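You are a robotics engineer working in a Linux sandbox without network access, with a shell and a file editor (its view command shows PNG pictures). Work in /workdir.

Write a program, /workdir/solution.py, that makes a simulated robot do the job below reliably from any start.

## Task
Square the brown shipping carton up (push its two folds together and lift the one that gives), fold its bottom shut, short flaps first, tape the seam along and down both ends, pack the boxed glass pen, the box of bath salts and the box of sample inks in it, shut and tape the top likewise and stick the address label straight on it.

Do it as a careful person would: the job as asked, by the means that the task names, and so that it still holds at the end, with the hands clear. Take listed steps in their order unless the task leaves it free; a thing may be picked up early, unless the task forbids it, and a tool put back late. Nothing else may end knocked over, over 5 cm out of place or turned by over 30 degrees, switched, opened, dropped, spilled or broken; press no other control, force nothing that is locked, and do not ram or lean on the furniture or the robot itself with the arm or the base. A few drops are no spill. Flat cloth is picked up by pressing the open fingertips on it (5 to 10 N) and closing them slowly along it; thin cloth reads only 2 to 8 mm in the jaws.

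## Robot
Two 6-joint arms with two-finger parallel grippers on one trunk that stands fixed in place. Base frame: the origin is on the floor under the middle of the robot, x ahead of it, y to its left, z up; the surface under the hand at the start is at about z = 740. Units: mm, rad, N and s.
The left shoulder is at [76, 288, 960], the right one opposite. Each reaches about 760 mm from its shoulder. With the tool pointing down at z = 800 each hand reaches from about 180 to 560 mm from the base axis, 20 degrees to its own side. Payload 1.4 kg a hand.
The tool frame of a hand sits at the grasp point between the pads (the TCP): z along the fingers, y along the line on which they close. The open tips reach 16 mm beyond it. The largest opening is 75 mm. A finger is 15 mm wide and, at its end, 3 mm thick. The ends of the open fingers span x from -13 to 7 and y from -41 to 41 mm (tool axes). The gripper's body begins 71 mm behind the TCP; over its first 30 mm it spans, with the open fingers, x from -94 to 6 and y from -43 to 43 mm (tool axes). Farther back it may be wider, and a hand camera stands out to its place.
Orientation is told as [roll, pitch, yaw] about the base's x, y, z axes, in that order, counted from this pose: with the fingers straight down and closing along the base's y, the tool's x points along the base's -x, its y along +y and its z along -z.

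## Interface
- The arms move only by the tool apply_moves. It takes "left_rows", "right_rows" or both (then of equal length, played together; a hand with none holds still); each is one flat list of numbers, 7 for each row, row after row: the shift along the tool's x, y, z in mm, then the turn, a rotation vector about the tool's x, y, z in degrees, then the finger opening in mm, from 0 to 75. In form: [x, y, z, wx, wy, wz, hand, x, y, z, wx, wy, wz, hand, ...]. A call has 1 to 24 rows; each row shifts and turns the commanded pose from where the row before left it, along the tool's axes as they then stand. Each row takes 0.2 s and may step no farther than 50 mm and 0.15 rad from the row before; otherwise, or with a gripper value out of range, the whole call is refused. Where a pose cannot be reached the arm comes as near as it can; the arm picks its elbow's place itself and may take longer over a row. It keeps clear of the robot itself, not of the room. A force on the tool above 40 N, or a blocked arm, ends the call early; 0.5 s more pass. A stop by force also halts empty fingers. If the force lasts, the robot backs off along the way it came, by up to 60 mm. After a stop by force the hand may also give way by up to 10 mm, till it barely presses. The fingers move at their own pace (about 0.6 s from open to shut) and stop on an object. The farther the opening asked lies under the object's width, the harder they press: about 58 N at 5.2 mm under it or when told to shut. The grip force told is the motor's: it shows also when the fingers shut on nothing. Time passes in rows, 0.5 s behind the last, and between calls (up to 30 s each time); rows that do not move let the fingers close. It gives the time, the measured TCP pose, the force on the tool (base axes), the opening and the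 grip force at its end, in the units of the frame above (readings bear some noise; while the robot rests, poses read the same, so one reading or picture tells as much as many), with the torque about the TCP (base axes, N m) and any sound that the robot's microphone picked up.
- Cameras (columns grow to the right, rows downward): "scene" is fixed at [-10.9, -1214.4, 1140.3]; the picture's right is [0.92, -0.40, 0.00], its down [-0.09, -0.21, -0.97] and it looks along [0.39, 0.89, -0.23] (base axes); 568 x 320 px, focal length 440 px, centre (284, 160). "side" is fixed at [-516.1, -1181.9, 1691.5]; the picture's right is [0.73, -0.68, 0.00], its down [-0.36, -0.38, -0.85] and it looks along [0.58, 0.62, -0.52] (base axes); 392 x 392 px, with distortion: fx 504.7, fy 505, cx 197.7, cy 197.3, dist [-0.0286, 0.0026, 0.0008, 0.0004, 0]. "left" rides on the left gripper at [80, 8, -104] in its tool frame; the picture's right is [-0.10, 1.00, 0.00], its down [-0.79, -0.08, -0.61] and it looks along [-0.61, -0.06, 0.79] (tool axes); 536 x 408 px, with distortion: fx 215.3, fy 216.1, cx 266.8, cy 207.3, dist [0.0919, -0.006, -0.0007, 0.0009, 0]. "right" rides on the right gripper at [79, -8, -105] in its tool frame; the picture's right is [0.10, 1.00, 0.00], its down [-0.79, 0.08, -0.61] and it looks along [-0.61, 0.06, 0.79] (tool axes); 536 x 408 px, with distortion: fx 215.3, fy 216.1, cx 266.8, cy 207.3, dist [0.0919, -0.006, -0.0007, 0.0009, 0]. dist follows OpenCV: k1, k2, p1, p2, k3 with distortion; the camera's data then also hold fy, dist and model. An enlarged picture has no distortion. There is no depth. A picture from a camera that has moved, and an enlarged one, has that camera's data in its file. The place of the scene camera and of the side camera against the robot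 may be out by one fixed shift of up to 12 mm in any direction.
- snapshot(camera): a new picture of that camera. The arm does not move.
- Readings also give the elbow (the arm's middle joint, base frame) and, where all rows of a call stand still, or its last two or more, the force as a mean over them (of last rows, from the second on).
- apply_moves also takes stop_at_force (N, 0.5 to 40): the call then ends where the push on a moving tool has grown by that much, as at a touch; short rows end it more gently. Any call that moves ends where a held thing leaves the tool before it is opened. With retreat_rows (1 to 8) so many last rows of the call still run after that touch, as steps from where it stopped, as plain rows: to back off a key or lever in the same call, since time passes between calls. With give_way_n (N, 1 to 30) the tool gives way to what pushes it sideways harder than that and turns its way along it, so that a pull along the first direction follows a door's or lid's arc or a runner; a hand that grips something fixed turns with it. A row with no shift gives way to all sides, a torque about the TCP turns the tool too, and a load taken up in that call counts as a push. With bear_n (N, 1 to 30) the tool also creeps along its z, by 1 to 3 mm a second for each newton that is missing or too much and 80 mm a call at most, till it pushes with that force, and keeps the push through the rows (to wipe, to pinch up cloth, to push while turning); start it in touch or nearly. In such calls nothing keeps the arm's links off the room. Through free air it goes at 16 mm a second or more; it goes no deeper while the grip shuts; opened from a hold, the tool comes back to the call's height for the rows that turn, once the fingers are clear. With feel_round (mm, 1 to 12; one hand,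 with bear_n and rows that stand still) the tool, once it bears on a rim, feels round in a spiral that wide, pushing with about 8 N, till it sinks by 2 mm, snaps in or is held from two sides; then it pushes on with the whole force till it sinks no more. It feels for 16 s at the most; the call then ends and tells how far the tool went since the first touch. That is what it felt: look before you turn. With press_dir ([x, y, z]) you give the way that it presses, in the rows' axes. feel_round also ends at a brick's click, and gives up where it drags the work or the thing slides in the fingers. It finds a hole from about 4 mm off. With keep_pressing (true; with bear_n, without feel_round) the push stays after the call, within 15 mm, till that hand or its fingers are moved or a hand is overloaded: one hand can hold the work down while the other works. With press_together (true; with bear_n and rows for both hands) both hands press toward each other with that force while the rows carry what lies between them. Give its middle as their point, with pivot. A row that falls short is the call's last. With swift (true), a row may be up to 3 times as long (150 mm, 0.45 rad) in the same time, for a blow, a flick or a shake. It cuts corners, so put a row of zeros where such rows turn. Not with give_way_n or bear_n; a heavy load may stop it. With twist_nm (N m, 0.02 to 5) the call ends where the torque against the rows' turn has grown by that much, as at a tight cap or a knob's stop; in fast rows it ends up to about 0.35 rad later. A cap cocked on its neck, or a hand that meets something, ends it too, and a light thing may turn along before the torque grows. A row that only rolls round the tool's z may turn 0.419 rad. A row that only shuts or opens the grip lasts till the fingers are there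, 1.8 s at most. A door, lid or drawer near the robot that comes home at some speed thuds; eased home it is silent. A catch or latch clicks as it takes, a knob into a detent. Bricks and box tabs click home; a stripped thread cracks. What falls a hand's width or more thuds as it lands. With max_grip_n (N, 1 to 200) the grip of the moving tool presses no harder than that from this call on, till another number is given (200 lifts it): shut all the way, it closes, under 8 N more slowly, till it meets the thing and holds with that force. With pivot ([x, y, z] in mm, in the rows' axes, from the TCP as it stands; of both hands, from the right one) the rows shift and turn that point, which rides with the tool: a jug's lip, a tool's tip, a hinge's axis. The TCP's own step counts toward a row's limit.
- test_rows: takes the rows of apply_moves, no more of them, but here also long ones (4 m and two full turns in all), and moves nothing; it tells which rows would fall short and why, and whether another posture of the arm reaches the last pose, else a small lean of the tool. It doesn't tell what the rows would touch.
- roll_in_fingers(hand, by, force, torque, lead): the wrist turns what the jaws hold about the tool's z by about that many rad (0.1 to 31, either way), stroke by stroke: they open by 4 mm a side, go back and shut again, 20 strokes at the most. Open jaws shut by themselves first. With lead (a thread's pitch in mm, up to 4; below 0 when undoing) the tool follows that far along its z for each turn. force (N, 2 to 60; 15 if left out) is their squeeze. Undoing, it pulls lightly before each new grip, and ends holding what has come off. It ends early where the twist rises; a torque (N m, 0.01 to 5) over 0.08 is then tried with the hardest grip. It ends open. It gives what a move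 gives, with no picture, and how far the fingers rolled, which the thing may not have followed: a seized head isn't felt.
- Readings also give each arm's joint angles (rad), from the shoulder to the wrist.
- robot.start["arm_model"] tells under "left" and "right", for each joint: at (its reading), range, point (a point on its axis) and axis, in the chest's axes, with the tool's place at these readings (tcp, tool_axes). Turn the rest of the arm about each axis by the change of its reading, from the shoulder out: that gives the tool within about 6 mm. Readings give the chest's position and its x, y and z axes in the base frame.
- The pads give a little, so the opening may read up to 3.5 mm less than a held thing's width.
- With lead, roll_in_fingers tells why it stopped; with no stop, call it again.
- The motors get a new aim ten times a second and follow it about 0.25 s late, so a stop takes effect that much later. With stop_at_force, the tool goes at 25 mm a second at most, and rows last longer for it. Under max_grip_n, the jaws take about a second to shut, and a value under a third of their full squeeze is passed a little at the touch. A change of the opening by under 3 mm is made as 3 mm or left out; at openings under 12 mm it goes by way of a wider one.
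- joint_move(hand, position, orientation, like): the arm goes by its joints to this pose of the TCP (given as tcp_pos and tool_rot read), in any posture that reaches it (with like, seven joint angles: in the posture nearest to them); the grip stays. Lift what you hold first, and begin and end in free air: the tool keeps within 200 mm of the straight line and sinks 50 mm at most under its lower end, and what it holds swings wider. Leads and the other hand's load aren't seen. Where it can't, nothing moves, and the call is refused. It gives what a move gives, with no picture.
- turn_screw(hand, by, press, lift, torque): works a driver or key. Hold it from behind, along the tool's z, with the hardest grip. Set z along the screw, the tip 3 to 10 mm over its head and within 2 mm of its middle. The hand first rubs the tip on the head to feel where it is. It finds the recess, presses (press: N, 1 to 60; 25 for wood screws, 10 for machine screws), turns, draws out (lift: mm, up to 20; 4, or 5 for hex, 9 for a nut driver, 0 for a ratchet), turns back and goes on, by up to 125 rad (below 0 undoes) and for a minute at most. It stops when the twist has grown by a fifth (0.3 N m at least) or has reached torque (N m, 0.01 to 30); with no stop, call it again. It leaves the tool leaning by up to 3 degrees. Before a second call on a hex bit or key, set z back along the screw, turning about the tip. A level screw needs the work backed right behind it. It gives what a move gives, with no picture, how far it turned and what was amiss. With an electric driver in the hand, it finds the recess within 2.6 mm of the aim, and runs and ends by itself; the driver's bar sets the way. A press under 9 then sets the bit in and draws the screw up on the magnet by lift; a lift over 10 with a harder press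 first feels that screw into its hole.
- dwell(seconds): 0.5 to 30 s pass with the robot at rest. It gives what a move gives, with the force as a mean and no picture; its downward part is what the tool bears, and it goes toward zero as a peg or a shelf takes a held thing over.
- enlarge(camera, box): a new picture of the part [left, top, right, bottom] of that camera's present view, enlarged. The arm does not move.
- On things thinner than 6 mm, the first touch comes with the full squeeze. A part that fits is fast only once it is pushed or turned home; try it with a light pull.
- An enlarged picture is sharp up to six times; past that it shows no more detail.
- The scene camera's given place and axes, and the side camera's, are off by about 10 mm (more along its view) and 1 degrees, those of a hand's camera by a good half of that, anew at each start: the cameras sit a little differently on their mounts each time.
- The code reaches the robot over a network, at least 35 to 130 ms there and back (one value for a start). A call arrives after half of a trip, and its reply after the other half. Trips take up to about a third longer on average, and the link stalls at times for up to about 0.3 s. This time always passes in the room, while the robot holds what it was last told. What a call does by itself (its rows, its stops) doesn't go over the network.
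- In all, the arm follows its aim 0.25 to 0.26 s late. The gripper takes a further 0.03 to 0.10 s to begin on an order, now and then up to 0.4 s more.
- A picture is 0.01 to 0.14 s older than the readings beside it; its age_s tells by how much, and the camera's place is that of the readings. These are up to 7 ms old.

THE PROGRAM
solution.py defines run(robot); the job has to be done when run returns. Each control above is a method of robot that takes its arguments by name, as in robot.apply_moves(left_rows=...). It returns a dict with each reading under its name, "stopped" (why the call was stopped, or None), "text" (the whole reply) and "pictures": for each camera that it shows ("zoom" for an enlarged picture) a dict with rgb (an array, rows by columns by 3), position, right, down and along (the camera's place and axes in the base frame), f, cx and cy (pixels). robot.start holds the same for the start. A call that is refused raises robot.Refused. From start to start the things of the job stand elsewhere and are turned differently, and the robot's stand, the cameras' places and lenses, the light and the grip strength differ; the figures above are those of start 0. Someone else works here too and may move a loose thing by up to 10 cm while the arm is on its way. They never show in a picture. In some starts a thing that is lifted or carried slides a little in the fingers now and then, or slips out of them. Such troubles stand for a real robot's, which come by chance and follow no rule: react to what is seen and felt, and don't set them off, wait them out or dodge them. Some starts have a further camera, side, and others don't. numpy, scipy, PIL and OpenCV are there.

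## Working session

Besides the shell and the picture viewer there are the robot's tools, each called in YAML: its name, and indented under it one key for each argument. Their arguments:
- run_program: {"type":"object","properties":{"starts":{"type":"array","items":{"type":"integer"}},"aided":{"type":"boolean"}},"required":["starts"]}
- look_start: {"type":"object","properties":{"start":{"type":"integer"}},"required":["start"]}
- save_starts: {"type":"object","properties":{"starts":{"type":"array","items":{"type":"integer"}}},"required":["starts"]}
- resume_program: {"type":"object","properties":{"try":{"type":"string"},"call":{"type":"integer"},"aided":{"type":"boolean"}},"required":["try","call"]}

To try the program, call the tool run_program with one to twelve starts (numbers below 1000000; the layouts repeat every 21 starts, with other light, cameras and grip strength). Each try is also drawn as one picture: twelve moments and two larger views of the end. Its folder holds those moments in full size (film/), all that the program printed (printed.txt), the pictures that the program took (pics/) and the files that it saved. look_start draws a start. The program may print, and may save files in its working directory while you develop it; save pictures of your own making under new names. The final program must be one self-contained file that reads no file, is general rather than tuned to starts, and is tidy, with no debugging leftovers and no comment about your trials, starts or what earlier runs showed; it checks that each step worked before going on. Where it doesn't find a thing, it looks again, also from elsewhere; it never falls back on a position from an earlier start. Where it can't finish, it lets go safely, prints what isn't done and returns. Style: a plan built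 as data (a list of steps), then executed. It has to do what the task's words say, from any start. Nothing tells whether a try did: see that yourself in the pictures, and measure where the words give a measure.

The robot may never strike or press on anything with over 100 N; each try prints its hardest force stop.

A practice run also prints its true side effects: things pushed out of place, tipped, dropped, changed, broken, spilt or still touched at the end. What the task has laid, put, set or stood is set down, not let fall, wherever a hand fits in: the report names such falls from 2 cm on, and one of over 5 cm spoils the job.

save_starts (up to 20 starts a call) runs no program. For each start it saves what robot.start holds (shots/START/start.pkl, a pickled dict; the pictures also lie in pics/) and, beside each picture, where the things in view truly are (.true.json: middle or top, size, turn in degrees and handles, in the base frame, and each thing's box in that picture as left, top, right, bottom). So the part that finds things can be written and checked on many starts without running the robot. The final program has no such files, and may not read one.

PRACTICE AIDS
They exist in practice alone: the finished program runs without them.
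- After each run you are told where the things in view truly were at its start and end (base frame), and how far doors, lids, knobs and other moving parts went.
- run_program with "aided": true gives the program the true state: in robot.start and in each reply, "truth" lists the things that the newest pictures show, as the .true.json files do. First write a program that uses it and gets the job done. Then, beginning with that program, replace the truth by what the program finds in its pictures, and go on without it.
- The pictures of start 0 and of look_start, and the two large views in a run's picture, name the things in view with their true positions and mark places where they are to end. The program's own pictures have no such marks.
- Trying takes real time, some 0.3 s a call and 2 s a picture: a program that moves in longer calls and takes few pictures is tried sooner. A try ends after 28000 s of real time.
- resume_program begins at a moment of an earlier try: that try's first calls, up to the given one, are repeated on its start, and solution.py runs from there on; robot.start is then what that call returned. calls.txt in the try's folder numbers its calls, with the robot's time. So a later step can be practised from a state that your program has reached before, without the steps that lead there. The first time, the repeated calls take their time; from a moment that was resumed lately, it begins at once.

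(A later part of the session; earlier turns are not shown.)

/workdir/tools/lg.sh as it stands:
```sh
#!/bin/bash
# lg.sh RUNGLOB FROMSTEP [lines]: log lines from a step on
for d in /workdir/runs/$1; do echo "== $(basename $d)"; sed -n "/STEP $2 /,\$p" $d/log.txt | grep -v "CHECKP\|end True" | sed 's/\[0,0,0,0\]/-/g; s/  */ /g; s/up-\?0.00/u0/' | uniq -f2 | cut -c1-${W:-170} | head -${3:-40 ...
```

```bash
cd /workdir && cat src/carrying.py src/packing.py
```

```text
# ----------------------------------------------------------------------------------------------------------------------
# Taking things and setting them down
# ----------------------------------------------------------------------------------------------------------------------

HOVER = 60 * Z


def load_of(thing, grasp):
    return dict(held=moved(inv(grasp), thing.balls()), weight=thing.weight, middle=inv(grasp)[:3, 3])


class Carrying:
    """Takes things and sets them down."""

    def __init__(self, rig, sight):
        self.rig, self.sight, self.loads, self.lost = rig, sight, {}, []

    def rate(self, arm, thing, frames, grasps, spare=16):
        """For each frame of the thing and each grasp, how awkward it is to take it there or to set it down."""
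        tools = np.reshape(frames, (-1, 1, 4, 4)) @ np.reshape(grasps, (-1, 4, 4))
        costs = np.zeros(tools.shape[:2])
        for above in (0 * Z, HOVER):
            qs, slack = arm.chain.inverse(pose(above) @ tools)
            free = np.full(len(qs), -1.0)
            if (slack > 0).any():
                free[slack > 0] = self.rig.clearance(arm, qs[slack > 0], (thing.name, "table", "arm"), min(thing.width + spare, 75), touched=[TABLE_TOP])
            costs += np.where(free > 2, 60 * np.maximum(0.3 - slack, 0) ** 2 + 0.01 * np.maximum(25 - free, 0) ** 2, np.inf).reshape(costs.shape)
        return costs

    def room_at(self, thing, frames):
        """For frames of a thing, how far it would be from all others; below 0 where it would not lie safely on the table."""
        balls, frames = thing.balls(), np.array(frames)
        centres = balls[:, :3] @ frames[:, :3, :3].transpose(0, 2, 1) + frames[:, None, :3, 3]
        room = np.min([(box.distance(centres) - balls[:, 3]).min(axis=1) for box in self.rig.besides(thing.name) + TRUNK], axis=0)
        return np.where(self.sight.on_table(frames[:, :3, 3], 40) & (self.sight.on_table(centres, 5).mean(axis=1) > 0.75), room, -50)

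    def plan_move(self, arm, thing, grasps, grasp_costs, spots, spot_costs):
        """The best grasp with which to take the thing to one of these spots, and that spot; or None."""
        here = self.rate(arm, thing, thing.frame, grasps)[0] + grasp_costs
        usable = np.argsort(here)[:min(np.isfinite(here).sum(), 16)]
        room, spots = self.room_at(thing, spots), np.array(spots)
        spot_costs = np.where(room > 10, spot_costs + 0.005 * np.maximum(45 - room, 0) ** 2, np.inf)
        free = np.argsort(spot_costs)[:min(np.isfinite(spot_costs).sum(), 600)]
        if not len(usable) or not len(free):
            return None
        costs = self.rate(arm, thing, spots[free], np.array(grasps)[usable]) + here[usable] + spot_costs[free, None]
        spot, grasp = np.unravel_index(costs.argmin(), costs.shape)
        return (grasps[usable[grasp]], spots[free[spot]]) if np.isfinite(costs.min()) else None

    def hover(self, arm, thing, grasp):
        """Takes the open hand over the thing, and follows it till two looks agree on where it lies."""
        rig = self.rig
        for _ in range(5):
            spare = first((spare if np.isfinite(self.rate(arm, thing, thing.frame, grasp, spare)) else None for spare in (34, 24, 16)),
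                          f"the {thing.name} no longer lies as the grasp needs it")
            rig.fingers({arm: min(thing.width + spare, 75)})
            rig.travel(arm, pose(HOVER) @ thing.frame @ grasp)
            rig.settle(arm)
            if self.sight.relook(arm, thing):
                return
        raise Trouble(f"the {thing.name} does not stay where it is seen")

    def take(self, arm, thing, grasp):
        rig = self.rig
        rig.park(rig.other(arm))
        self.hover(arm, thing, grasp)
        at, opening = thing.frame @ grasp, arm.grip
        thing.home = thing.frame if thing.home is None else thing.home
        rig.straight({arm: [shifted(at, 0.7 * HOVER), shifted(at, 12 * Z)]}, step=15)
        if rig.settle(arm):
            rig.straight({arm: at}, rows=2)
            rig.settle(arm, within=1.5)
            rig.fingers({arm: 0}, max_grip_n=thing.squeeze)
        if arm.grip or abs(arm.width + 1 - thing.width) > 5:
            rig.fingers({arm: opening}, max_grip_n=200)
            rig.straight({arm: shifted(at, HOVER)})
            self.sight.relook(arm, thing)
            raise Trouble(f"the hand has missed the {thing.name}")
        self.hold(arm, thing, inv(thing.frame) @ arm.tool)
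        thing.seen_grasp = None
        thing.seen_grasp = self.sight.grasp_of(arm, thing)
        rig.straight({arm: shifted(at, HOVER)}, step=12)

    def hold(self, arm, thing, grasp):
        self.loads[arm], thing.grasp = thing, grasp
        self.rig.obstacles.pop(thing.name, None)
        vars(arm).update(load_of(thing, grasp))

    def regard(self, arm):
        """Looks whether the load has slid in the fingers, and tells so."""
        thing = self.loads[arm]
        seen = None if thing.seen_grasp is None else self.sight.grasp_of(arm, thing)
        if seen is None or np.less(gap(seen, thing.seen_grasp), (2.5, 1.5)).all():
            return False
        self.hold(arm, thing, thing.grasp @ inv(thing.seen_grasp) @ seen)
        thing.seen_grasp = seen
        return True

    def let_go(self, arm, spare):
        arm.unload()
        arm.relax()
        self.rig.fingers({arm: min(self.loads.pop(arm).width + spare, 75)}, max_grip_n=200)

    def set_down(self, arm, frame):
        rig, thing = self.rig, self.loads[arm]
        rig.travel(arm, pose(HOVER) @ frame @ thing.grasp)
        self.regard(arm)
        at = frame @ thing.grasp
        rig.straight({arm: [shifted(at, 0.8 * HOVER), shifted(at, 8 * Z)]}, step=15)
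        rig.settle(arm)
        rig.straight({arm: at}, {arm: -(thing.weight + 1) * Z}, rows=4, at=arm.middle)
        self.let_go(arm, 20)
        self.sight.place(thing, frame)
        rig.straight({arm: shifted(at, HOVER)}, step=15)
        self.sight.relook(arm, thing)

    def move(self, arm, thing, *choices):
        """Takes a thing to one of many spots, and tells whether it can. The choices are the arguments of plan_move."""
        plan = self.plan_move(arm, thing, *choices)
        if plan:
            self.take(arm, thing, plan[0])
            self.set_down(arm, plan[1])
        return bool(plan)

    def plan_drag(self, arm, thing, grasps, grasp_costs):
        """The way of the fingertips that drag a box by its top to where the hand can take it, or None."""
        shifts = np.mgrid[-150:61:30, -120:121:30, 0:1].reshape(3, -1).T
        frames = np.array([shifted(thing.frame, shift) for shift in shifts])
        costs = (self.rate(arm, thing, frames, grasps, 34) + grasp_costs).min(axis=1) + np.linalg.norm(shifts, axis=1) / 20
        for k in np.argsort(costs)[:np.isfinite(costs).sum()]:
            stages = [thing.frame, *line([thing.frame, frames[k]])]
            room, tops = self.room_at(thing, stages), [apply(stage, thing.size / 2 * Z) for stage in stages]
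            points = np.array([tops[0] + 25 * Z, *tops, tops[-1] + 25 * Z])
            way = room.min() >= min(room[0], 3) and self.rig.plan(arm, **fingertip_layers(points, np.tile(Z, (len(points), 1)), 40),
                                                                  grip=0, ignore=(thing.name, "arm"), room=3)
            if way:
                return way
        return None

    def drag(self, arm, thing, grasps, grasp_costs):
        rig = self.rig
        rig.park(rig.other(arm))
        self.sight.inspect(arm, thing)
        way = first([self.plan_drag(arm, thing, grasps, grasp_costs)], f"the hand cannot get at the {thing.name}")
        shift = way.poses[-1, :3, 3] - way.poses[0, :3, 3]
        rig.fingers({arm: 0})
        rig.travel(arm, way.qs[0])
        rig.settle(arm)
        rig.straight({arm: way.poses[[1, 1]]}, {arm: [0 * Z, -4 * Z]}, rows=3)
        rig.straight({arm: way.poses[2:-1]}, {arm: 2 * unit(shift + 1e-6) - 4 * Z}, step=8)
        self.sight.place(thing, shifted(thing.frame, shift))
        rig.straight({arm: way.poses[-2:]}, rows=3)
        self.sight.inspect(arm, thing)

    def recover(self):
        """Backs the hands off. Sets down what they hold where they took it, and finds what has slipped out of them."""
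        rig = self.rig
        rig.call("dwell", seconds=1)
        for arm, thing in list(self.loads.items()):
            if arm.has_lost_load():
                self.let_go(arm, 75)
                self.lost.append(thing)
                thing.frame = thing.lying(*arm.tool[:2, 3], 0)
        for arm in rig.arms:
            rig.withdraw(arm)
        for arm, thing in list(self.loads.items()):
            self.set_down(arm, thing.frame)
        while self.lost:
            self.sight.search(self.lost[0])
            self.lost.pop(0)
# ----------------------------------------------------------------------------------------------------------------------
# Packing
# ----------------------------------------------------------------------------------------------------------------------

Seat = namedtuple("Seat", "across above turned leans off_centre depth")
SEATS = {"pen": Seat(48, 0, 0, [20], -4, 7), "bath salts": Seat(-15, 0, 0, [0, 4, 8], -4, 9), "inks": Seat(-15, 40, 90, [0, 4], 13, 6)}
Descent = namedtuple("Descent", "way end")


def floor_of(carton):
    """The frame on the upright carton's floor, with x along it to the robot's right."""
    return seam_of(carton) @ pose(-Z * (HEIGHT - BOARD))


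def packing_grasps(thing):
    return [box_grasp(thing, flipped, 0, 0, *SEATS[thing.name][-2:]) for flipped in (False, True)]


class Packing:
    """The right hand lowers the goods into the carton."""

    def __init__(self, rig, carrying):
        self.rig, self.carrying = rig, carrying

    def plan(self, carton, thing, grasp):
        """How the hand takes a thing down between the open flaps to its seat, or None.

        A leaning box is set on its near edge, and settles when it is let go."""
        arm, seat, floor, best = self.rig.right, SEATS[thing.name], floor_of(carton), None
        walls = [box for name, box in carton.panels().items() if name[-1] != BOTTOM]
        places, leans = np.mgrid[-45:46:7.5, -10:36:5].reshape(2, -1)
        heights = np.linspace(235, seat.above + 110, 5)
        for flip, lean in product((0, 180), seat.leans):
            end = pose([0, seat.across, seat.above + thing.size[2] / 2], rot(Z, seat.turned + flip))
            leaning = turn([0, seat.across - thing.span(end, Y) / 2, seat.above], X, lean) @ end @ grasp
            layers = [poses_of(np.column_stack([np.full(len(places), leaning[0, 3]), places, np.full(len(places), height)]),
                               spun(X, np.radians(leans - lean)) @ leaning[:3, :3]) for height in heights]
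            layers += [np.tile(shifted(leaning, above * (Z - Y * np.tan(np.radians(lean)))), (len(places), 1, 1)) for above in (44, 0)]
            with arm.supposing(**load_of(thing, grasp), link_balls=arm.link_balls + [0, 0, 0, 11]):
                way = self.rig.plan(arm, floor @ np.array(layers), lean / 12, touched=[walls] * len(layers), grip=thing.width + 6, room=-8,
                                    ignore=("carton", "table", "arm", *SEATS))
            if way and (best is None or way.cost < best.way.cost):
                best = Descent(way, floor @ end)
        return best

    def lower(self, carton, thing):
        rig, arm, no_way = self.rig, self.rig.right, f"the hand finds no way into the carton with the {thing.name}"
        rig.travel(arm, first([self.plan(carton, thing, thing.grasp)], no_way).way.qs[0])
        self.carrying.regard(arm)
        way, end = first([self.plan(carton, thing, thing.grasp)], no_way)
        rig.travel(arm, way.qs[0])
        rig.settle(arm)
        rig.straight({arm: [*way.poses[1:-1], blend(way.poses[-2], way.poses[-1], 0.8)]}, step=12, degrees=3)
        self.note("lowered")
        if not rig.settle(arm):
            rig.straight({arm: way.poses[-2::-1]}, step=15, degrees=4)
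            raise Trouble(f"something is in the way of the {thing.name}")
        rig.straight({arm: way.poses[-1]}, {arm: -(thing.weight + 0.5) * Z}, rows=3, at=arm.middle)
        self.carrying.let_go(arm, 10)
        thing.frame = end
        rig.straight({arm: way.poses[-2::-1]}, step=15, degrees=4)
```

```bash
cd /workdir
cat src/job.py
```

```text
# ----------------------------------------------------------------------------------------------------------------------
# The job
# ----------------------------------------------------------------------------------------------------------------------

TAPING_GRASPS = [gun_grasp(True, lean) for lean in (-12, -6, 0)]
GUN_CHOICES = {(False, 30): 0, (False, 22): 0.5, (False, 14): 2, (False, 6): 5, (True, -12): 0, (True, -24): 0.3, (True, 0): 0.3, (True, 10): 2,
               (False, 35): 3, (False, 30, 10): 3, (False, 35, 12): 6, (False, 35, 20): 10, (False, 38, 26): 16, (False, 35, -12): 6}
GUN_GRASPS = [gun_grasp(*choice) for choice in GUN_CHOICES], list(GUN_CHOICES.values())
IDEAL_SITES = {SIDE: (410, -200, -5), BOTTOM: (430, -170, 3), TOP: (450, -165, 3)}
SLANTS = (40, 33)                                                 # by how much the carton may be turned for taping
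SHIFTS = np.array(sorted(np.mgrid[-120:121:15, -120:76:15, 0:1].reshape(3, -1).T, key=lambda shift: np.hypot(shift[0], 1.3 * shift[1])))
TURNED_SHIFTS = (SHIFTS[:, None] + np.outer([0, -8, 8], Z)).reshape(-1, 3)
UNSEEN = [Box(pose(), [0, -1100, 0], [1200, 500, TABLE + 80]), Box(pose(), [-300, 420, 0], [1200, 600, 2000]),
          Box(pose([550, 0, TABLE], rot(Y, 22)), [0, -650, 0], [300, 20, 310])]           # kept clear of till the room is known


CREASED = 40                                                      # the angle from which a flap counts as creased
NO_ROOM = "there is no room to work in"


def shut(carton):
    return carton.folded(WALLS, carton.up, 90)


def roomiest(sites, suits, leeways=(9, 4, 0)):
    """The first of these sites that suits even if the carton misses it by as much as may be."""
    misses = np.array([[1, 0.6, -0.25], [1, 0.6, 0.25], [-1, -0.6, 0]])
    suiting = tee(filter(suits, sites), len(leeways))
    return first((site for leeway, sites in zip(leeways, suiting) for site in sites if all(map(suits, site + leeway * misses))), NO_ROOM)


class Job:
    """For each step, a method that does it and one that tells whether it is done."""

    def __init__(self, robot):
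        rig = self.rig = Rig(robot)
        self.calibration, self.sight, self.hands = Calibration(rig), Sight(rig), Handling(rig)
        self.carrying = Carrying(rig, self.sight)
        self.packing, self.taping, self.labelling = Packing(rig, self.carrying), Taping(rig, self.hands), Labelling(rig, self.hands)
        self.goods = {thing.name: thing for thing in (boxed("pen", "purple", [200, 44, 33], 1.0), boxed("bath salts", "yellow", [100, 55, 40], 2.0),
                                                      boxed("inks", "teal", [80, 52, 45], 1.5))}
        self.gun, self.label = Gun(), Label()
        self.sites, self.slants = {}, {}                           # where the carton is squared and each end closed, how it is taped
        self.stands, self.landings = {}, {}                        # where it can be tumbled, where it shall be when an end has come up
        self.moved, self.packed, self.attempt = set(), set(), 0
        self.label_laid = self.label_pressed = False
        rig.obstacles["unseen"] = UNSEEN

    def see_carton(self):
        """The carton, looked at anew if it has been touched."""
        hands = self.hands
        if hands.guesses:
            hands.place_carton(self.sight.measure(hands.guesses, hands.bent))
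            hands.guesses = []
        return hands.carton

    # Getting to know the place

    def find_mounts(self):
        for arm in self.rig.arms:
            if not arm.mounted and not arm.find_mount(self.rig.look(arm)):
                arm.find_mount(self.sight.scan(arm.name, (250, 600), (-400, 100)))

    def mounts_found(self):
        return all(arm.mounted for arm in self.rig.arms)

    def calibrate(self):
        rig, calibration = self.rig, self.calibration
        for arm in (rig.right, rig.left):
            calibration.add(rig.look(arm))
        for arm in (rig.right, rig.left):
            rig.park(rig.other(arm))
            for _ in range(14):
                if calibration.count(arm) >= 8:
                    break
                view = calibration.next_view(arm) if calibration.views else None
                if view is None:
                    calibration.add(self.sight.scan(arm.name, (250, 700), (-500, 50)))
                else:
                    rig.travel(arm, view)
                    calibration.add(rig.look(arm))

    def calibrated(self):
        return all(self.calibration.count(arm) >= 7 for arm in self.rig.arms)

    def survey(self):
        sight = self.sight
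        pictures = self.calibration.pictures() + [sight.scan(*area) for area in AREAS[:4]]
        carton = lying_carton(self.calibration.carton, 2)
        sight.table = table = find_table(pictures, carton.corners()[:, 0].min())
        self.rig.obstacles["room"] = room_boxes(table, first([find_board(pictures, table)], "the board with the instructions is not found"))
        for thing in [self.label, self.gun, *self.goods.values()]:
            sight.search(thing, pictures)
        self.hands.place_carton(carton)
        self.calibration.views.clear()
        del self.rig.obstacles["unseen"]

    def surveyed(self):
        return self.hands.carton is not None

    # Making room

    def plan_taping(self, carton, grasps=TAPING_GRASPS):
        for grasp in grasps:
            with self.rig.right.supposing(**load_of(self.gun, grasp), grip=self.gun.width), self.rig.without(self.gun.name):
                strip = self.taping.plan(shut(carton), grasp)
            if strip:
                return strip
        return None

    def plan_closing(self, carton):
        """How to fold the long flaps, where the seam can be taped as well; or None."""
        return self.plan_taping(carton) and self.hands.plan_folding(carton.folded(SHORT_WALLS, carton.up, 90), LONG_WALLS)

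    def suits_lying(self, carton):
        """Whether the carton can be squared and stood up from where it lies."""
        hands = self.hands
        return (self.sight.on_table(carton.frame[:3, 3], 70) and hands.plan_bending(carton, raising(2))
                and hands.plan_bending(carton, overbending(64)) and self.plan_tumble(carton, BOTTOM, 3))

    def suits_closing(self, carton, slant, leeway):
        """Whether the standing carton can be closed at its site, also if it stands a little nearer or farther."""
        hands, slanted = self.hands, [carton.at([carton.site[0] + off, carton.site[1], slant]) for off in (0, -leeway, leeway)]
        return (self.sight.on_table(carton.frame[:3, 3], 90) and hands.has_room([carton, *slanted], 10) and all(map(self.plan_taping, slanted))
                and hands.plan_push(carton, slanted[0]) and hands.plan_folding(carton, SHORT_WALLS) and self.plan_closing(slanted[0]))

    def suits_turning(self, carton):
        """Whether the carton, with its bottom shut, can be stood upright from where it lies."""
        return self.plan_turn(carton, carton.at(carton.site, TOP))

    def handover_spots(self, thing):
        """Places where a box may be set down for the right hand, and how awkward they are for it."""
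        spots = np.array([thing.lying(x, y, yaw) for x in range(240, 541, 20) for y in range(-40, 181, 20) for yaw in range(0, 360, 15)])
        spots = spots[self.carrying.room_at(thing, spots) > 10]
        return spots, self.carrying.rate(self.rig.right, thing, spots, packing_grasps(thing)).min(axis=1)

    def suits_packing(self, carton, spots):
        """Whether the right hand can pack the carton at its site, with so many places beside it to take each box from."""
        with self.rig.without(carton=carton.boxes()):
            return self.sight.on_table(carton.frame[:3, 3], 85) and self.hands.has_room([carton], 10) and all(
                (self.handover_spots(thing)[1] < 10).sum() >= spots and self.packing.plan(carton, thing, packing_grasps(thing)[0])
                for thing in self.goods.values())

    def choose_sites(self):
        """Chooses where the carton shall lie and stand, as if the gun and the goods were out of the way."""
        tube, sites, stands = Carton(np.eye(4)), self.sites, self.stands
        tray = tube.folded(WALLS, BOTTOM, 90)
        with self.rig.without(self.gun.name, *self.goods):
            for up, carton in ((TOP, tray), (BOTTOM, tube)):
                choices = ((site, slant, leeway) for leeway in (12, 0) for site in IDEAL_SITES[up] + SHIFTS for slant in SLANTS)
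                sites[up], self.slants[up], _ = first((c for c in choices if self.suits_closing(carton.at(c[0], up), *c[1:])), NO_ROOM)
            choices = (site for spots in (14, 2) for site in sites[TOP] + SHIFTS[:90] if self.suits_packing(tray.at(site, TOP), spots))
            self.landings = {BOTTOM: sites[BOTTOM], TOP: first(choices, NO_ROOM)}
            stands[TOP] = roomiest(self.landings[TOP] + TURNED_SHIFTS, lambda site: self.suits_turning(tray.at(site, SIDE)))
            stands[BOTTOM] = roomiest(sites[BOTTOM] + TURNED_SHIFTS, lambda site: self.plan_tumble(tray.at(site, BOTTOM), TOP, 1))
            sites[SIDE] = roomiest(IDEAL_SITES[SIDE] + TURNED_SHIFTS[:300], lambda site: self.suits_lying(tube.at(site, SIDE)), (16, 9, 4, 0))

    def sites_chosen(self):
        return SIDE in self.sites

    def crowding(self, thing, frames):
        """For frames of a thing, by how many mm it reaches into the space that the hands need round the carton."""
        frames, balls, (xs, ys, _) = np.reshape(frames, (-1, 4, 4)), thing.balls(), np.transpose([*self.sites.values(), *self.stands.values(), *self.landings.values()])
        space = Box(pose(), [-500, ys.min() - 330, 0], [xs.max() + 180, ys.max() + 300, 2000])
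        centres = balls[:, :3] @ frames[:, :3, :3].transpose(0, 2, 1) + frames[:, None, :3, 3]
        return np.maximum((balls[:, 3] - space.distance(centres)).max(axis=1), 0)

    def crowding_goods(self):
        return [thing for thing in self.goods.values() if thing.name not in self.moved and self.crowding(thing, thing.frame) > 0]

    def move_goods(self, thing, spots, costs, dragging):
        """The left hand takes a box to the best of these spots. Tells whether it can."""
        choices = np.array([(flipped, lean, roll) for flipped in (0, 1) for lean in range(-40, 41, 10) for roll in (0, -8, 8, -15, 15)])
        grasps, awkward = [box_grasp(thing, *choice) for choice in choices], np.abs(choices) ** [1, 1, 3] @ [0, 0.05, 0.007]
        if dragging and (self.carrying.rate(self.rig.left, thing, thing.frame, grasps) + awkward).min() > 12:
            self.carrying.drag(self.rig.left, thing, grasps, awkward)
        return self.carrying.move(self.rig.left, thing, grasps, awkward, spots, costs)

    def clear_goods(self):
        while self.crowding_goods():
            for dragging, thing in product((False, True), sorted(self.crowding_goods(), key=lambda thing: -thing.frame[1, 3])):
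                spots = np.array([thing.lying(x, y, yaw) for x in range(240, 661, 30) for y in range(100, 431, 25) for yaw in range(0, 360, 30)])
                if self.move_goods(thing, spots, self.crowding(thing, spots) / 3 - spots[:, 1, 3] / 60 + thing.span(spots, X) / 60, dragging):
                    self.moved.add(thing.name)
                    break
            else:
                raise Trouble("the goods cannot be moved out of the way")

    def goods_clear(self):
        return not self.crowding_goods()

    def lay_gun_ready(self):
        """Lays the gun out of the way and so that the right hand can take it in the grasp for taping."""
        gun, right = self.gun, self.rig.right
        spots = np.array([gun.lying(x, y, yaw) for x in range(300, 661, 30) for y in range(-800, -439, 30) for yaw in range(0, 360, 12)])
        costs = self.carrying.rate(right, gun, spots, TAPING_GRASPS).max(axis=1) + self.crowding(gun, spots) / 3
        if not self.carrying.move(right, gun, *GUN_GRASPS, spots, costs):
            raise Trouble("the tape gun cannot be laid ready")
        self.moved.add(gun.name)

    def gun_ready(self):
        gun = self.gun
        within_reach = np.isfinite(self.carrying.rate(self.rig.right, gun, gun.frame, TAPING_GRASPS)).all()
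        return within_reach and (gun.name in self.moved or not self.crowding(gun, gun.frame))

    def return_gun(self):
        spots = [nudged(self.gun.home, [x, y, yaw]) for x in (0, -12, 12) for y in (0, -12, 12) for yaw in (0, -8, 8)]
        costs = np.array([sum(gap(spot, self.gun.home)) for spot in spots])
        if not self.carrying.move(self.rig.right, self.gun, *GUN_GRASPS, spots, costs):
            raise Trouble("the tape gun cannot be put back")

    def gun_returned(self):
        return self.gun.home is None or np.less(gap(self.gun.frame, self.gun.home), (28, 15)).all()

    # Squaring the carton, and turning it

    def slide(self):
        self.hands.expect(self.hands.carton)
        carton = self.see_carton()
        goal = lying_carton(bed_of(carton.copy(corner=90).at(self.sites[SIDE])), carton.corner)
        self.hands.slide(first([self.hands.plan_slide(carton, goal)], "the hands cannot slide the carton"))

    def slid(self):
        carton = self.see_carton()
        near = np.less(gap(bed_of(carton), bed_of(carton.copy(corner=90).at(self.sites[SIDE]))), np.multiply([20, 6], 1 + self.attempt / 2)).all()
        return near and (self.attempt > 2 or self.suits_lying(lying_carton(bed_of(carton), 90)))

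    def bend(self, phases):
        carton = self.see_carton()
        self.hands.bend(first([self.hands.plan_bending(carton, phases(carton.corner))], "the hands cannot reach the carton's folds"))

    def open_up(self):
        if self.see_carton().corner < 8 and not self.slid():
            self.slide()
        self.bend(raising)

    def opened_up(self):
        return self.see_carton().corner > 50

    def square(self):
        self.bend(overbending if self.opened_up() else raising)

    def squared(self):
        return self.see_carton().corner > 85

    def slanted(self, end):
        return np.r_[self.sites[end][:2], self.slants[end]]

    def bring_nearer(self, site):
        """Pushes the standing carton toward a site or, where no push helps, carries it there."""
        def remoteness(carton):
            return np.linalg.norm((carton.site - site) * [1, 1, 2])

        hands, carton = self.hands, self.hands.carton
        goals = [carton.at(site + shift) for shift in SHIFTS[:13]]
        pushes = filter(None, (hands.plan_push(carton, goal) for goal in goals))
        push = next((push for push in pushes if remoteness(push.stages[-1]) < 0.85 * remoteness(carton)), None)
        if push:
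            hands.push(push)
        else:
            hands.tumble(first((hands.plan_tumble(carton, goal) for goal in goals), "the hands cannot move the carton"))

    def arrange(self, planner, site):
        """Brings the standing carton to a site, or near it to where the planner has a plan for it, and gives that plan."""
        def suits(site):
            there = carton.at(site)
            with self.rig.without(carton=there.boxes()):
                return self.sight.on_table(there.frame[:3, 3], 80) and self.hands.has_room([there]) and planner(there)

        for attempt in range(7):
            carton = self.see_carton()
            near = (np.abs(carton.site - site) < np.multiply([20, 20, 7], 1 + attempt / 3 + self.attempt / 2)).all()
            plan = near and planner(carton)
            if plan:
                return plan
            if near or not suits(site):
                site = roomiest(site + TURNED_SHIFTS[:210], suits, (8, 0))
            self.bring_nearer(site)
        raise Trouble("the carton does not come to where the hands can work on it")

    def plan_turn(self, carton, goal):
        return self.sight.on_table(np.array([carton.frame, goal.frame])[:, :3, 3], [[65], [85]]).all() and self.hands.plan_tumble(carton, goal)

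    def plan_tumble(self, carton, toward, choices=13):
        """How to give the carton the next quarter turn toward having an end uppermost, or None."""
        stand, landing = self.stands[toward], self.landings[toward]
        if carton.up == SIDE:
            sites = [*np.linspace(landing, stand, int(np.linalg.norm(landing - stand) / 20), False), *stand + SHIFTS[:choices]]
            goals = (carton.at(site, toward) for site in sites)
        else:
            goals = (goal for site in stand + SHIFTS[:choices] for goal in [carton.at(site, SIDE)] if toward == BOTTOM or self.suits_turning(goal))
        return next(filter(None, (self.plan_turn(carton, goal) for goal in goals)), None)

    def turn_over(self, up):
        """Tumbles the carton by quarter turns till this end of it is uppermost."""
        for _ in range(2):
            carton, planner = self.see_carton(), partial(self.plan_tumble, toward=up)
            if carton.up == SIDE and not self.squared():
                self.square()
            elif carton.up == SIDE:
                self.hands.tumble(first([planner(carton)], "the hands cannot turn the carton over"))
            elif carton.up != up:
                self.hands.tumble(self.arrange(planner, self.stands[carton.up]))

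    def turned_over(self, up):
        return self.see_carton().up == up

    # Closing an end

    def flap_angles(self, walls, end):
        return [self.see_carton().flaps[wall, end] for wall in walls]

    def fold_short_flaps(self, end):
        self.hands.fold(self.arrange(partial(self.hands.plan_folding, walls=SHORT_WALLS), self.sites[end]))

    def short_flaps_folded(self, end):
        return min(self.flap_angles(SHORT_WALLS, end)) > 82

    def fold_long_flaps(self, end):
        folded = self.hands.fold(self.arrange(self.plan_closing, self.slanted(end)))
        if not folded and max(self.flap_angles(LONG_WALLS, end)) < CREASED / 2:
            self.fold_short_flaps(end)

    def long_flaps_folded(self, end):
        return min(self.flap_angles(LONG_WALLS, end)) > CREASED

    def tape(self, end):
        rig, gun = self.rig, self.gun
        if not self.long_flaps_folded(end):
            self.fold_long_flaps(end)
        if not self.gun_ready():
            self.lay_gun_ready()
        self.carrying.take(rig.right, gun, self.arrange(self.plan_taping, self.slanted(end)).grasp)
        for _ in range(2):
            self.carrying.regard(rig.right)
            strip = first([self.plan_taping(self.hands.carton, [gun.grasp])], "the gun cannot be drawn over the carton")
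            rig.travel(rig.right, strip.start)
        self.taping.tape(strip, shut(self.hands.carton))
        self.carrying.set_down(rig.right, gun.frame)

    def taped(self, end):
        if min(self.flap_angles(LONG_WALLS, end)) > 80:
            if self.sight.taped(self.hands.carton):
                return True
            self.hands.expect(self.hands.carton.folded(LONG_WALLS, end, SET * 90), bent=[(wall, end) for wall in LONG_WALLS])
        return False

    # Packing and labelling

    def pack(self, name):
        thing, right, carrying = self.goods[name], self.rig.right, self.carrying
        grasps = packing_grasps(thing)
        self.arrange(partial(self.packing.plan, thing=thing, grasp=grasps[0]), self.landings[TOP])
        if carrying.rate(right, thing, thing.frame, grasps).min() > 10:
            if not self.move_goods(thing, *self.handover_spots(thing), True):
                raise Trouble(f"the left hand cannot pass the {name} to the right one")
        carrying.take(right, thing, grasps[carrying.rate(right, thing, thing.frame, grasps).argmin()])
        self.packing.lower(self.hands.carton, thing)
        self.hands.expect(self.hands.carton)
        if self.sight.inside(right, thing, self.hands.carton):
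            self.packed.add(name)
        else:
            self.sight.search(thing)

    def is_packed(self, name):
        return name in self.packed

    def stick_label(self):
        rig, label, labelling = self.rig, self.label, self.labelling
        if self.label_laid and self.label_on_carton() is None:
            self.sight.search(label)
            self.label_laid = self.label_pressed = False
        if not self.label_laid:
            self.arrange(partial(labelling.plan, label=label.frame), self.slanted(TOP))
            rig.park(rig.right)
            self.sight.inspect(rig.left, label)
            plan = first([labelling.plan(self.hands.carton, label.frame)], "the label cannot be reached")
            labelling.take(plan.take)
            self.label_laid = True
            labelling.lay(plan.lay, plan.pin)
        self.hands.expect(self.hands.carton)
        labelling.dab(*first([labelling.plan_dabbing(self.hands.carton)], "the label cannot be pressed on"))
        self.label_pressed = True

    def label_on_carton(self):
        """By how many degrees the label on the carton is askew, or None where it isn't seen there."""
        spot = seam_of(self.see_carton()) @ LABEL_SPOT
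        for arm, elevations in product(self.rig.arms[::-1], ((60, 88), (40, 65))):
            frame = found_near(self.label, [self.rig.watch(arm, self.label.marks(spot)[0].corners(), (180, 260), elevations)], spot, 30)
            self.note("label seen", frame is not None and gap(frame, spot))
            if frame is not None:
                return gap(frame, spot)[1]
        return None

    def labelled(self):
        askew = self.label_on_carton() if self.label_pressed else None
        return askew is not None and askew < 10

    def let_go(self):
        self.carrying.recover()

    def hands_empty(self):
        return not self.carrying.loads

    def clear_hands(self):
        for arm in self.rig.arms:
            self.rig.park(arm)

    def hands_clear(self):
        return all(np.abs(arm.q - PARKED[arm.name]).max() < 0.3 for arm in self.rig.arms)


Step = namedtuple("Step", "name do done arguments", defaults=[()])
TRIES = 5


def closing(name, end):
    return [Step(f"fold the short flaps of the {name}", Job.fold_short_flaps, Job.short_flaps_folded, [end]),
            Step(f"fold the long flaps of the {name}", Job.fold_long_flaps, Job.long_flaps_folded, [end]),
            Step(f"tape the {name}", Job.tape, Job.taped, [end])]


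TIDYING = [Step("set down what the hands hold", Job.let_go, Job.hands_empty),
           Step("put the tape gun back", Job.return_gun, Job.gun_returned),
           Step("take the hands clear", Job.clear_hands, Job.hands_clear)]
PLAN = [Step("find how the cameras sit on the hands", Job.find_mounts, Job.mounts_found),
        Step("find the carton and calibrate the arms on it", Job.calibrate, Job.calibrated),
        Step("find the table and the things on it", Job.survey, Job.surveyed),
        Step("choose where to work", Job.choose_sites, Job.sites_chosen),
        Step("move the goods out of the way", Job.clear_goods, Job.goods_clear),
        Step("lay the tape gun ready", Job.lay_gun_ready, Job.gun_ready),
        Step("slide the flat carton to its site", Job.slide, Job.slid),
        Step("push the carton's folds together", Job.open_up, Job.opened_up),
        Step("square the carton", Job.square, Job.squared),
        Step("stand the carton bottom up", Job.turn_over, Job.turned_over, [BOTTOM]),
        *closing("bottom", BOTTOM),
        Step("stand the carton upright", Job.turn_over, Job.turned_over, [TOP]),
        *(Step(f"pack the {name}", Job.pack, Job.is_packed, [name]) for name in SEATS),
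        *closing("top", TOP),
        Step("stick the label on", Job.stick_label, Job.labelled)]


def work(job, step):
    """Does a step until its check is passed. Tells whether it was."""
    troubled, job.rig.wariness = False, 0.0
    for attempt in range(TRIES + 1):
        try:
            if troubled:
                job.carrying.recover()
            job.attempt, job.rig.squeeze, troubled = attempt, 1.5 * attempt * troubled, False
            if step.done(job, *step.arguments):
                return True
            if attempt < TRIES:
                step.do(job, *step.arguments)
        except Exception as trouble:
            print(f"{step.name}: {trouble}")
            troubled = True
    return False


def run(robot):
    job, undone = Job(robot), list(PLAN)
    while undone and work(job, undone[0]):
        undone.pop(0)
    undone += [step for step in TIDYING if not work(job, step)]
    print("Not done: " + "; ".join(step.name for step in undone) if undone else "Done.")
```

```bash
cd /workdir && cat dev/aid.py; cat build.sh; W=200 tools/lg.sh 084_start32 14 70
```

```text
# ---- development: logging, checkpoints, truth as a safety net ----
RESUME=None; STOP_AFTER=None; AID=True; JOB=None; PEEK=False
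TK={'pen':'pen','bath salts':'bath_salts','inks':'sample_inks','tape gun':'red_tape_gun','label':'address_label'}
def carton_of(t):
    if 'c' in t: return flat(*t['c']['centre'][:2],t['c']['yaw'])
    w=t.get('c_back_wall') or t['c_right_wall']; yaw=heading(-np.array(w['axis']))-90
    T=flat(*w['pivot'][:2],yaw); return T@pose([-265 if 'c_back_wall' in t else -115,0,0])
def aided(): return bool(TAP.truth) and not globals().get('DRY') and hasattr(JOB,'G')
def tframe(th,like=None):
    t=TAP.truth.get(TK[th.name])
    if t is None: return None
    f=JOB.G@pose(t['centre'],rot(Z,t['yaw']+90*(th.name=='label')))
    if like is not None and th.name!='tape gun' and f[:3,0]@like[:3,0]<0: f=nudged(f,[0,0,180])
    return f
def brief(c): return f"{c.site.round(1).tolist()} up{c.frame[2,2]:.2f} c{c.corner:.1f} "+' '.join(str([int(round(c.flaps[w,e])) for w in WALLS]).replace(' ','') for e in (-1,1))
def _note(self,tag,*more):
    if globals().get('DRY'): return
    rig=JOB.rig; t=TAP.truth.get('address_label')
    log('  .',tag,*[np.round(np.array(m,float),1).tolist() for m in more],*[f"{a.name[0]}{apply(a.tool,TIP)-apply(a.target,TIP)}" for a in rig.arms],'|',brief(truth_carton(G=JOB.G)) if aided() else '',
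        *([t['centre'],t['yaw'],t['tilt'],t['foot_top_z']] if t and isinstance(self,Labelling) else []))
    if PEEK and tag in ('arrived','label taken','laid','pinned','dabbed','lowered'):
        for a in rig.arms: rig.look(a)
for _c in (Handling,Taping,Packing,Labelling,Job): _c.note=_note
def record(kind,**d):
    os.makedirs('cases',exist_ok=True); dump(dict(kind=kind,G=getattr(JOB,'G',None),truth=TAP.truth,others={k:v for k,v in JOB.rig.obstacles.items()},table=JOB.sight.table,**d),f'cases/{TAP.n:04d}_{kind}.pkl')
def wrap_method(cls,name):
    def deco(f):
        real=getattr(cls,name); setattr(cls,name,lambda self,*a,**k: f(real,self,*a,**k))
    return deco
@wrap_method(Sight,'measure')
def _(real,self,guesses,flaps=()):
    n=len(LOOKS); t0=time.process_time()
    try: c=real(self,guesses,flaps)
    except Trouble: c=None
    t=truth_carton(G=JOB.G) if aided() else None
    record('carton',looks=LOOKS[n:],guesses=guesses,flaps=flaps,found=c,true=t)
    log('  seen',c and brief(c),f'cpu{time.process_time()-t0:.0f}')
    if t is not None:
        ok=c is not None and c.up==t.up and np.abs(c.site-t.site).max()<8 and abs(c.corner-t.corner)<4 and max(abs(c.flaps[k]-t.flaps[k]) for k in t.flaps)<8
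        log('  true',brief(t),'' if ok else 'BAD')
        if c is None and AID and t.misfit<3: log('  AID'); c=t.at(t.site) if abs(t.frame[2,2]-t.up)<.02 else t
    if c is None: raise Trouble('the carton is not found')
    return c
def _against_truth(self,thing,what):
    f=tframe(thing,thing.frame) if aided() else None
    if f is None: return log('  '+what,thing.name,thing.frame[:2,3],round(heading(thing.frame[:,0])))
    d=inv(f)@thing.frame; bad=np.linalg.norm(d[:2,3])>9 or abs(heading(d[:,0]))>6
    log('  '+what,thing.name,thing.frame[:2,3],round(heading(thing.frame[:,0])),'err',d[:3,3],round(heading(d[:,0]),1),'tilt',TAP.truth[TK[thing.name]]['tilt'],'BAD'*int(bad))
@wrap_method(Sight,'search')
def _(real,self,thing,pictures=()):
    n=len(LOOKS); before=thing.frame
    try: real(self,thing,pictures)
    except Trouble:
        log('  search FAILED',thing.name)
        if not (aided() and AID): raise
        f=tframe(thing); self.place(thing,thing.lying(*f[:2,3],heading(f[:,0])))
    record('search',looks=[p.n for p in pictures]+LOOKS[n:],name=thing.name,before=before,found=thing.frame); _against_truth(self,thing,'search')
@wrap_method(Sight,'relook')
def _(real,self,arm,thing):
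    n=len(LOOKS); before=thing.frame; r=real(self,arm,thing)
    record('relook',looks=LOOKS[n:n+1],name=thing.name,before=before,found=thing.frame); _against_truth(self,thing,f'relook {int(r)}'); return r
@wrap_method(Sight,'grasp_of')
def _(real,self,arm,thing):
    n=len(LOOKS); g=real(self,arm,thing); old=thing.grasp if thing.seen_grasp is None else thing.seen_grasp; record('grasp',looks=LOOKS[n:],name=thing.name,before=old,found=g)
    t=TAP.truth.get(TK[thing.name]) if aided() else None; d=None if g is None else inv(g)@old
    log('  grasp0' if thing.seen_grasp is None else '  grasp',thing.name,*(['unseen'] if g is None else [d[:3,3],np.degrees(logm(d[:3,:3]))]),'w',arm.width,*(['true-old',apply(JOB.G,t['centre'])-(arm.tool@inv(thing.grasp))[:3,3],t['tilt']] if t else []))
    return g
@wrap_method(Sight,'taped')
def _(real,self,carton):
    n=len(LOOKS); r=real(self,carton); record('taped',looks=LOOKS[n:],carton=carton,found=r); log('  taped',r); return r
@wrap_method(Sight,'inside')
def _(real,self,arm,thing,carton):
    n=len(LOOKS); r=real(self,arm,thing,carton); record('inside',looks=LOOKS[n:],carton=carton,name=thing.name,before=thing.frame,found=r)
    f=tframe(thing) if aided() else None
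    if f is None: log('  inside',thing.name,r); return r
    d=inv(floor_of(truth_carton(G=JOB.G)))@f; log('  inside',thing.name,r,d[:3,3],round(wrap(heading(d[:,0]),180)),TAP.truth[TK[thing.name]]['tilt'])
    return r
@wrap_method(Job,'survey')
def _(real,self):
    self.G=self.calibration.carton@inv(carton_of(TAP.truth)) if TAP.truth else np.eye(4)
    log('  calib',self.calibration.place,*[a.errors[:11] for a in self.rig.arms]); real(self)
    log('  table',self.sight.table[:2,3],round(heading(self.sight.table[:,0]),1),'board',self.rig.obstacles['room'][0].frame[:2,3])
@wrap_method(Job,'choose_sites')
def _(real,self):
    real(self); log('  sites',{k:v.tolist() for k,v in self.sites.items()},self.slants,{k:v.tolist() for k,v in self.stands.items()},self.landings[TOP])
@wrap_method(Job,'labelled')
def _(real,self):
    r=real(self)
    if self.label_laid: log('  labelled',r,TAP.truth.get('address_label'))
    return r
_print0=print
def print(*a,**k):
    e=sys.exc_info()[1]
    if 'file' not in k and 'TAP' in globals(): log('PRINT',*a,*(['@','>'.join(f.name for f in traceback.extract_tb(e.__traceback__)[1:])] if e else []))
    if 'file' not in k and e is not None and not isinstance(e,Trouble) and sys._getframe(1).f_code.co_name=='work': raise e
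    _print0(*a,**k)
_work0=work
BEGUN=[None]; PATIENCE=520
@wrap_method(Rig,'call')
def _(real,self,*a,**k):
    r=real(self,*a,**k); BEGUN[0]=BEGUN[0] or TAP.time
    if TAP.time-BEGUN[0]>PATIENCE: log('IMPATIENT'); raise StopIteration
    return r
def work(job,step):
    k=(PLAN+TIDYING).index(step); log('STEP',k,step.name); BEGUN[:]=[TAP.time or None]; t0=time.process_time(); ok=_work0(job,step)
    log('  end',ok,f'cpu{time.process_time()-t0:.0f}'); job.next=k+1
    if k>=2: job.calibration.views=[]
    if ok and k>=2 and not globals().get('DRY'): checkpoint(job,f's{k+1}')
    if (not ok and STOP_ON_FAIL) or k==STOP_AFTER: raise StopIteration
    return ok
STOP_ON_FAIL=True
_run0=run; _Job0=Job.__init__
def run(robot):
    global JOB
    job=begin(robot,RESUME)
    for steps in (PLAN,TIDYING): steps[:]=[s._replace(do=getattr(Job,s.do.__name__),done=getattr(Job,s.done.__name__)) for s in steps]
    def init(self,robot):
        global JOB
        JOB=self
        if job: self.label_pressed=False; self.slants={}; self.stands={}; self.landings={}; self.attempt=0; vars(self).update(vars(job)); vars(self.carrying).setdefault('lost',[])
        else: _Job0(self,robot)
    Job.__init__=init
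    if job:
        _w=globals()['work']; globals()['work']=lambda j,s: (PLAN+TIDYING).index(s)<job.next or _w(j,s)
    try: _run0(TAP)
    except StopIteration: print('stopped after step',JOB.next-1)
    except Exception: print(traceback.format_exc()[-900:])
#!/bin/bash
# build.sh [extra files...]: sources + harness + extras -> solution.py ; no extras = final program
cd /workdir
python3 - "$@" <<'P'
import sys,re
parts=[open('src/'+f).read().strip('\n') for f in open('src/ORDER').read().split()]
if len(sys.argv)>1: parts+=[open(f).read().strip('\n') for f in ['dev/harness.py']+sys.argv[1:]]
s='\n\n\n'.join(parts)+'\n'
if len(sys.argv)==1: s=re.sub(r'\n *self\.note\(.*','',s)
compile(s,'solution.py','exec'); open(__import__('os').environ.get('OUT','solution.py'),'w').write(s)
P
== 084_start32
645 1120s STEP 14 pack the pen
652 1131s relook 0 pen [401.9 274.2] 112 err [5.6 6.4 0.4] 0.7 tilt 0 
655 1134s relook 1 pen [404. 271.3] 112 err [2.1 5.5 0.1] 0.5 tilt 0 
660 1141s grasp0 pen [-0.3 -0.5 2.7] [-0.1 -0.3 -0.4] w 43.1 true-old [5.9 0.1 1. ] 0
663 1145s grasp pen [ 0.1 -0.1 0.1] [-0. -0.1 0.1] w 43.1 true-old [ 1.9 -0.2 0.7] 0
669 1152s relook 1 pen [395.4 63.2] 150 err [6.8 1.9 0.4] 0.1 tilt 0 
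677 1166s relook 1 pen [398.3 63.3] 150 err [4.3 0.5 2.6] -0.1 tilt 0 
688 1178s grasp0 pen unseen w 43.1 true-old [ 2. -4.7 -1.4] 0
689 1180s PRINT pack the pen: the hand finds no way into the carton with the pen @ pack>lower>first
699 1191s relook 1 pen [394.2 60.1] 149 err [ 4.8 -0.2 2.5] -0.3 tilt 0 
705 1196s relook 1 pen [395.8 59.5] 150 err [ 3.1 -0.5 1.9] -0.2 tilt 0 
716 1208s grasp0 pen [0.2 0.4 5.9] [ 0. 2.4 -0.3] w 43.1 true-old [ 2.4 -2. -0.7] 0
720 1220s grasp pen [-0. -0.1 -2.6] [-0. -1.7 -0.1] w 43.1 true-old [-2.7 -2.7 -3. ] 36
720 1220s PRINT pack the pen: the hand finds no way into the carton with the pen @ pack>lower>first
726 1232s grasp pen [0.1 0.1 2.6] [0. 1.3 0.2] w 43.1 true-old [ 4. -2. -4.9] 2
731 1238s relook 1 pen [392. 58.9] 150 err [4.8 0.1 1.9] -0.1 tilt 0 
737 1244s relook 1 pen [392.8 57.4] 150 err [3.3 1. 1.8] -0.0 tilt 0 
742 1251s grasp0 pen unseen w 43.1 true-old [ 1.4 -3.8 -1.6] 0
743 1253s PRINT pack the pen: the hand finds no way into the carton with the pen @ pack>lower>first
755 1266s relook 1 pen [388.5 55.2] 150 err [3. 0.1 0.7] -0.2 tilt 0 
761 1270s relook 1 pen [390. 55.1] 150 err [ 1.7 -0.6 0.7] -0.2 tilt 0 
766 1278s grasp0 pen unseen w 43.0 true-old [ 0.2 -3.3 0.4] 0
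771 1290s . lowered l[-1.7 0.3 -0.6] r[4.1 1.2 2.8] | [444.4, -168.3, 7.1] up1.00 c90.9 [90,90,90,90] [1,0,1,0]
776 1297s inside pen True [ 4.1 39.7 16.8] 0 0
776 1297s STEP 15 pack the bath salts
780 1303s seen [446.2, -167.9, 8.7] up1.00 c92.4 [90,90,90,90] [3,0,0,3] cpu1
780 1303s true [444.4, -168.2, 7.1] up1.00 c90.9 [90,90,90,90] [1,0,1,0] 
785 1313s relook 1 bath salts [511.8 206. ] 88 err [ 3.7 6.8 -1.4] 0.9 tilt 0 
793 1329s relook 0 bath salts [458.4 202.7] 87 err [ 0.3 5. -1.6] 0.6 tilt 0 
796 1333s relook 1 bath salts [457.5 202. ] 88 err [-0.5 5.9 -3.8] 0.9 tilt 0 
801 1339s grasp0 bath salts [-0.7 -1.3 0.5] [-0.1 0.5 -0.2] w 54.3 true-old [5. 0.2 4. ] 0
804 1344s grasp bath salts [-0.5 -0.2 0.6] [ 0.2 -0.3 0.2] w 54.3 true-old [ 0.9 -1.6 3.2] 1
809 1349s relook 1 bath salts [397. 60.3] 150 err [ 1.4 2.3 -4.8] 0.0 tilt 0 
815 1361s relook 0 bath salts [391.2 65.2] 150 err [8.8 0.9 0.6] -0.0 tilt 0 
819 1364s relook 1 bath salts [393.1 67.3] 150 err [ 8.3 -1.9 1.9] 0.1 tilt 0 
827 1373s grasp0 bath salts [-0.3 1.3 4.7] [-0.1 1.1 0.2] w 54.3 true-old [ 6.4 -4.8 -1.5] 0
830 1379s grasp bath salts [ 1.1 0.4 -1.5] [-0.2 1.2 -0. ] w 54.3 true-old [-1.9 -4.4 -3.3] 25
834 1386s . lowered l[-1.9 0.9 -1.4] r[0.8 1.7 0.4] | [443.0, -167.9, 7.8] up1.00 c90.9 [90,90,90,90] [1,0,0,0]
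838 1393s inside bath salts True [ 0.2 -15.2 19.8] 0 0
838 1393s STEP 16 pack the inks
842 1399s seen [439.1, -169.3, 9.5] up1.00 c92.3 [90,90,90,90] [3,0,4,1] cpu1
842 1399s true [436.3, -168.8, 8.1] up1.00 c90.9 [90,90,90,90] [1,0,0,0] 
848 1414s relook 1 inks [475.4 400. ] -90 err [ -4.3 -11.2 -4.1] 0.6 tilt 0 BAD
853 1421s grasp0 inks [-0.9 1.8 0.3] [-0.1 1. -0. ] w 51.3 true-old [ 9.3 -4.3 5.3] 0
856 1427s grasp inks [ 0. 0.3 -0. ] [-0.2 0.3 -0.3] w 51.3 true-old [3.7 2.9 3.9] 0
862 1434s relook 1 inks [399.1 65.2] 151 err [ 1.4 2.3 -3.6] 0.0 tilt 0 
869 1446s relook 0 inks [389.7 73.3] 151 err [13.6 -0.2 -0.5] 0.0 tilt 0 BAD
872 1448s relook 1 inks [389.4 71.9] 151 err [13.2 1.1 -0.6] 0.1 tilt 0 BAD
877 1455s grasp0 inks [3. 2.2 1.9] [-0.1 0.9 0.2] w 51.4 true-old [10.1 -7.4 1.9] 0
880 1462s grasp inks [0.9 0.1 5.9] [-0. 0.9 -0.1] w 51.4 true-old [-6.9 -0.9 -8.5] 25
882 1467s . lowered l[-3. -0.2 -0.6] r[ 0.4 -0.4 1.2] | [436.2, -168.7, 8.1] up1.00 c90.9 [90,90,90,90] [1,0,0,0]
886 1473s inside inks True [ 0.8 -23.4 62.9] -89 0
886 1473s STEP 17 fold the short flaps of the top
890 1479s seen [438.3, -171.7, 8.5] up1.00 c92.9 [90,90,90,90] [1,1,1,-1] cpu1
890 1479s true [436.3, -168.8, 8.1] up1.00 c90.9 [90,90,90,90] [1,0,0,0] 
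896 1491s . arrived l[ 0. -0.5 -0.3] r[0.1 0.6 0.3] | [436.2, -168.8, 8.1] up1.00 c90.9 [90,90,90,90] [1,0,0,0]
897 1492s . borne 0.0 [0.0, -0.0, 0.0] [-0.0, 0.0, 0.0] l[ 0.5 2.3 -0.8] r[ 0. -0.4 0.3] | [436.3, -168.7, 8.1] up1.00 c90.9 [90,90,90,90] [1,1,0,2]
898 1493s . borne 0.4 [0.3, -2.9, -0.7] [-0.3, 2.5, -0.7] l[-0.7 -0.7 0.1] r[-2.9 1.2 -0.8] | [436.3, -168.7, 8.1] up1.00 c90.9 [90,90,90,90] [1,10,0,11]
899 1494s . borne 0.9 [0.5, -5.2, -1.5] [-0.5, 4.8, -1.4] l[ 0.3 -3.2 0.7] r[-2.6 7. 0.9] | [436.3, -168.8, 8.1] up1.00 c90.9 [90,90,90,90] [1,21,0,19]
900 1495s . borne 0.9 [0.5, -4.5, -1.3] [-0.4, 3.9, -1.1] l[ 0.2 -3.5 0.5] r[-1.4 6.5 -0.2] | [436.3, -168.8, 8.1] up1.00 c90.9 [90,90,90,90] [1,21,0,20]
901 1496s . borne 0.9 [0.4, -3.8, -1.1] [-0.3, 3.0, -0.9] l[ 0.2 -3.5 0.5] r[-1.6 4.9 -1.1] | [436.3, -168.8, 8.1] up1.00 c90.9 [90,90,90,90] [1,20,0,20]
902 1497s . borne 1.4 [0.4, -3.5, -1.4] [-0.3, 2.9, -1.1] l[-0.8 1.3 -5.7] r[ 4.2 -1.7 -0.8] | [436.3, -168.7, 8.1] up1.00 c90.9 [90,90,90,90] [1,21,0,25]
903 1498s . borne 1.8 [0.3, -3.2, -1.8] [-0.3, 3.0, -1.7] l[-0.6 3.1 -3.8] r[ 2.9 -2.6 -0.7] | [436.3, -168.7, 8.1] up1.00 c90.9 [90,90,90,90] [1,28,0,31]
904 1500s . borne 2.2 [0.3, -3.3, -2.4] [-0.3, 3.1, -2.3] l[-1.4 3.3 -4.1] r[ 2.8 -0.9 -1.3] | [436.3, -168.8, 8.1] up1.00 c90.9 [90,90,90,90] [1,37,0,38]
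905 1500s . borne 2.7 [0.3, -3.1, -3.0] [-0.3, 2.9, -2.8] l[-1. 3.9 -3.6] r[ 2.1 -1.5 -0.7] | [436.3, -168.8, 8.1] up1.00 c90.9 [90,90,90,90] [1,43,0,44]
906 1502s . borne 3.2 [0.3, -2.8, -3.4] [-0.3, 2.7, -3.3] l[-0.3 5.5 -1.7] r[ 2.7 -2.2 1.2] | [436.3, -168.8, 8.1] up1.00 c90.9 [90,90,90,90] [1,50,0,50]
907 1503s . borne 3.6 [0.2, -2.5, -4.1] [-0.2, 2.4, -4.0] l[-0.5 3.3 -3.3] r[ 1.4 0. -0.9] | [436.2, -168.8, 8.1] up1.00 c90.9 [90,90,90,90] [1,61,0,60]
908 1504s . borne 4.0 [0.2, -1.9, -4.2] [-0.2, 1.8, -4.1] l[ 0.3 4. -2.5] r[ 0.5 -0.1 -1.2] | [436.2, -168.8, 8.1] up1.00 c90.9 [90,90,90,90] [1,69,0,67]
909 1505s . borne 4.5 [0.1, -1.2, -3.8] [-0.1, 1.1, -3.6] l[ 0.8 3.8 -0.8] r[1.5 0.6 1.3] | [436.3, -168.7, 8.1] up1.00 c90.9 [90,90,90,90] [1,75,0,73]
910 1506s . borne 5.0 [0.1, -0.6, -3.6] [-0.1, 0.6, -3.6] l[ 0.5 3.9 -1.8] r[ 1.5 0.2 -1.4] | [436.2, -168.8, 8.1] up1.00 c90.9 [90,90,90,90] [1,85,0,82]
```

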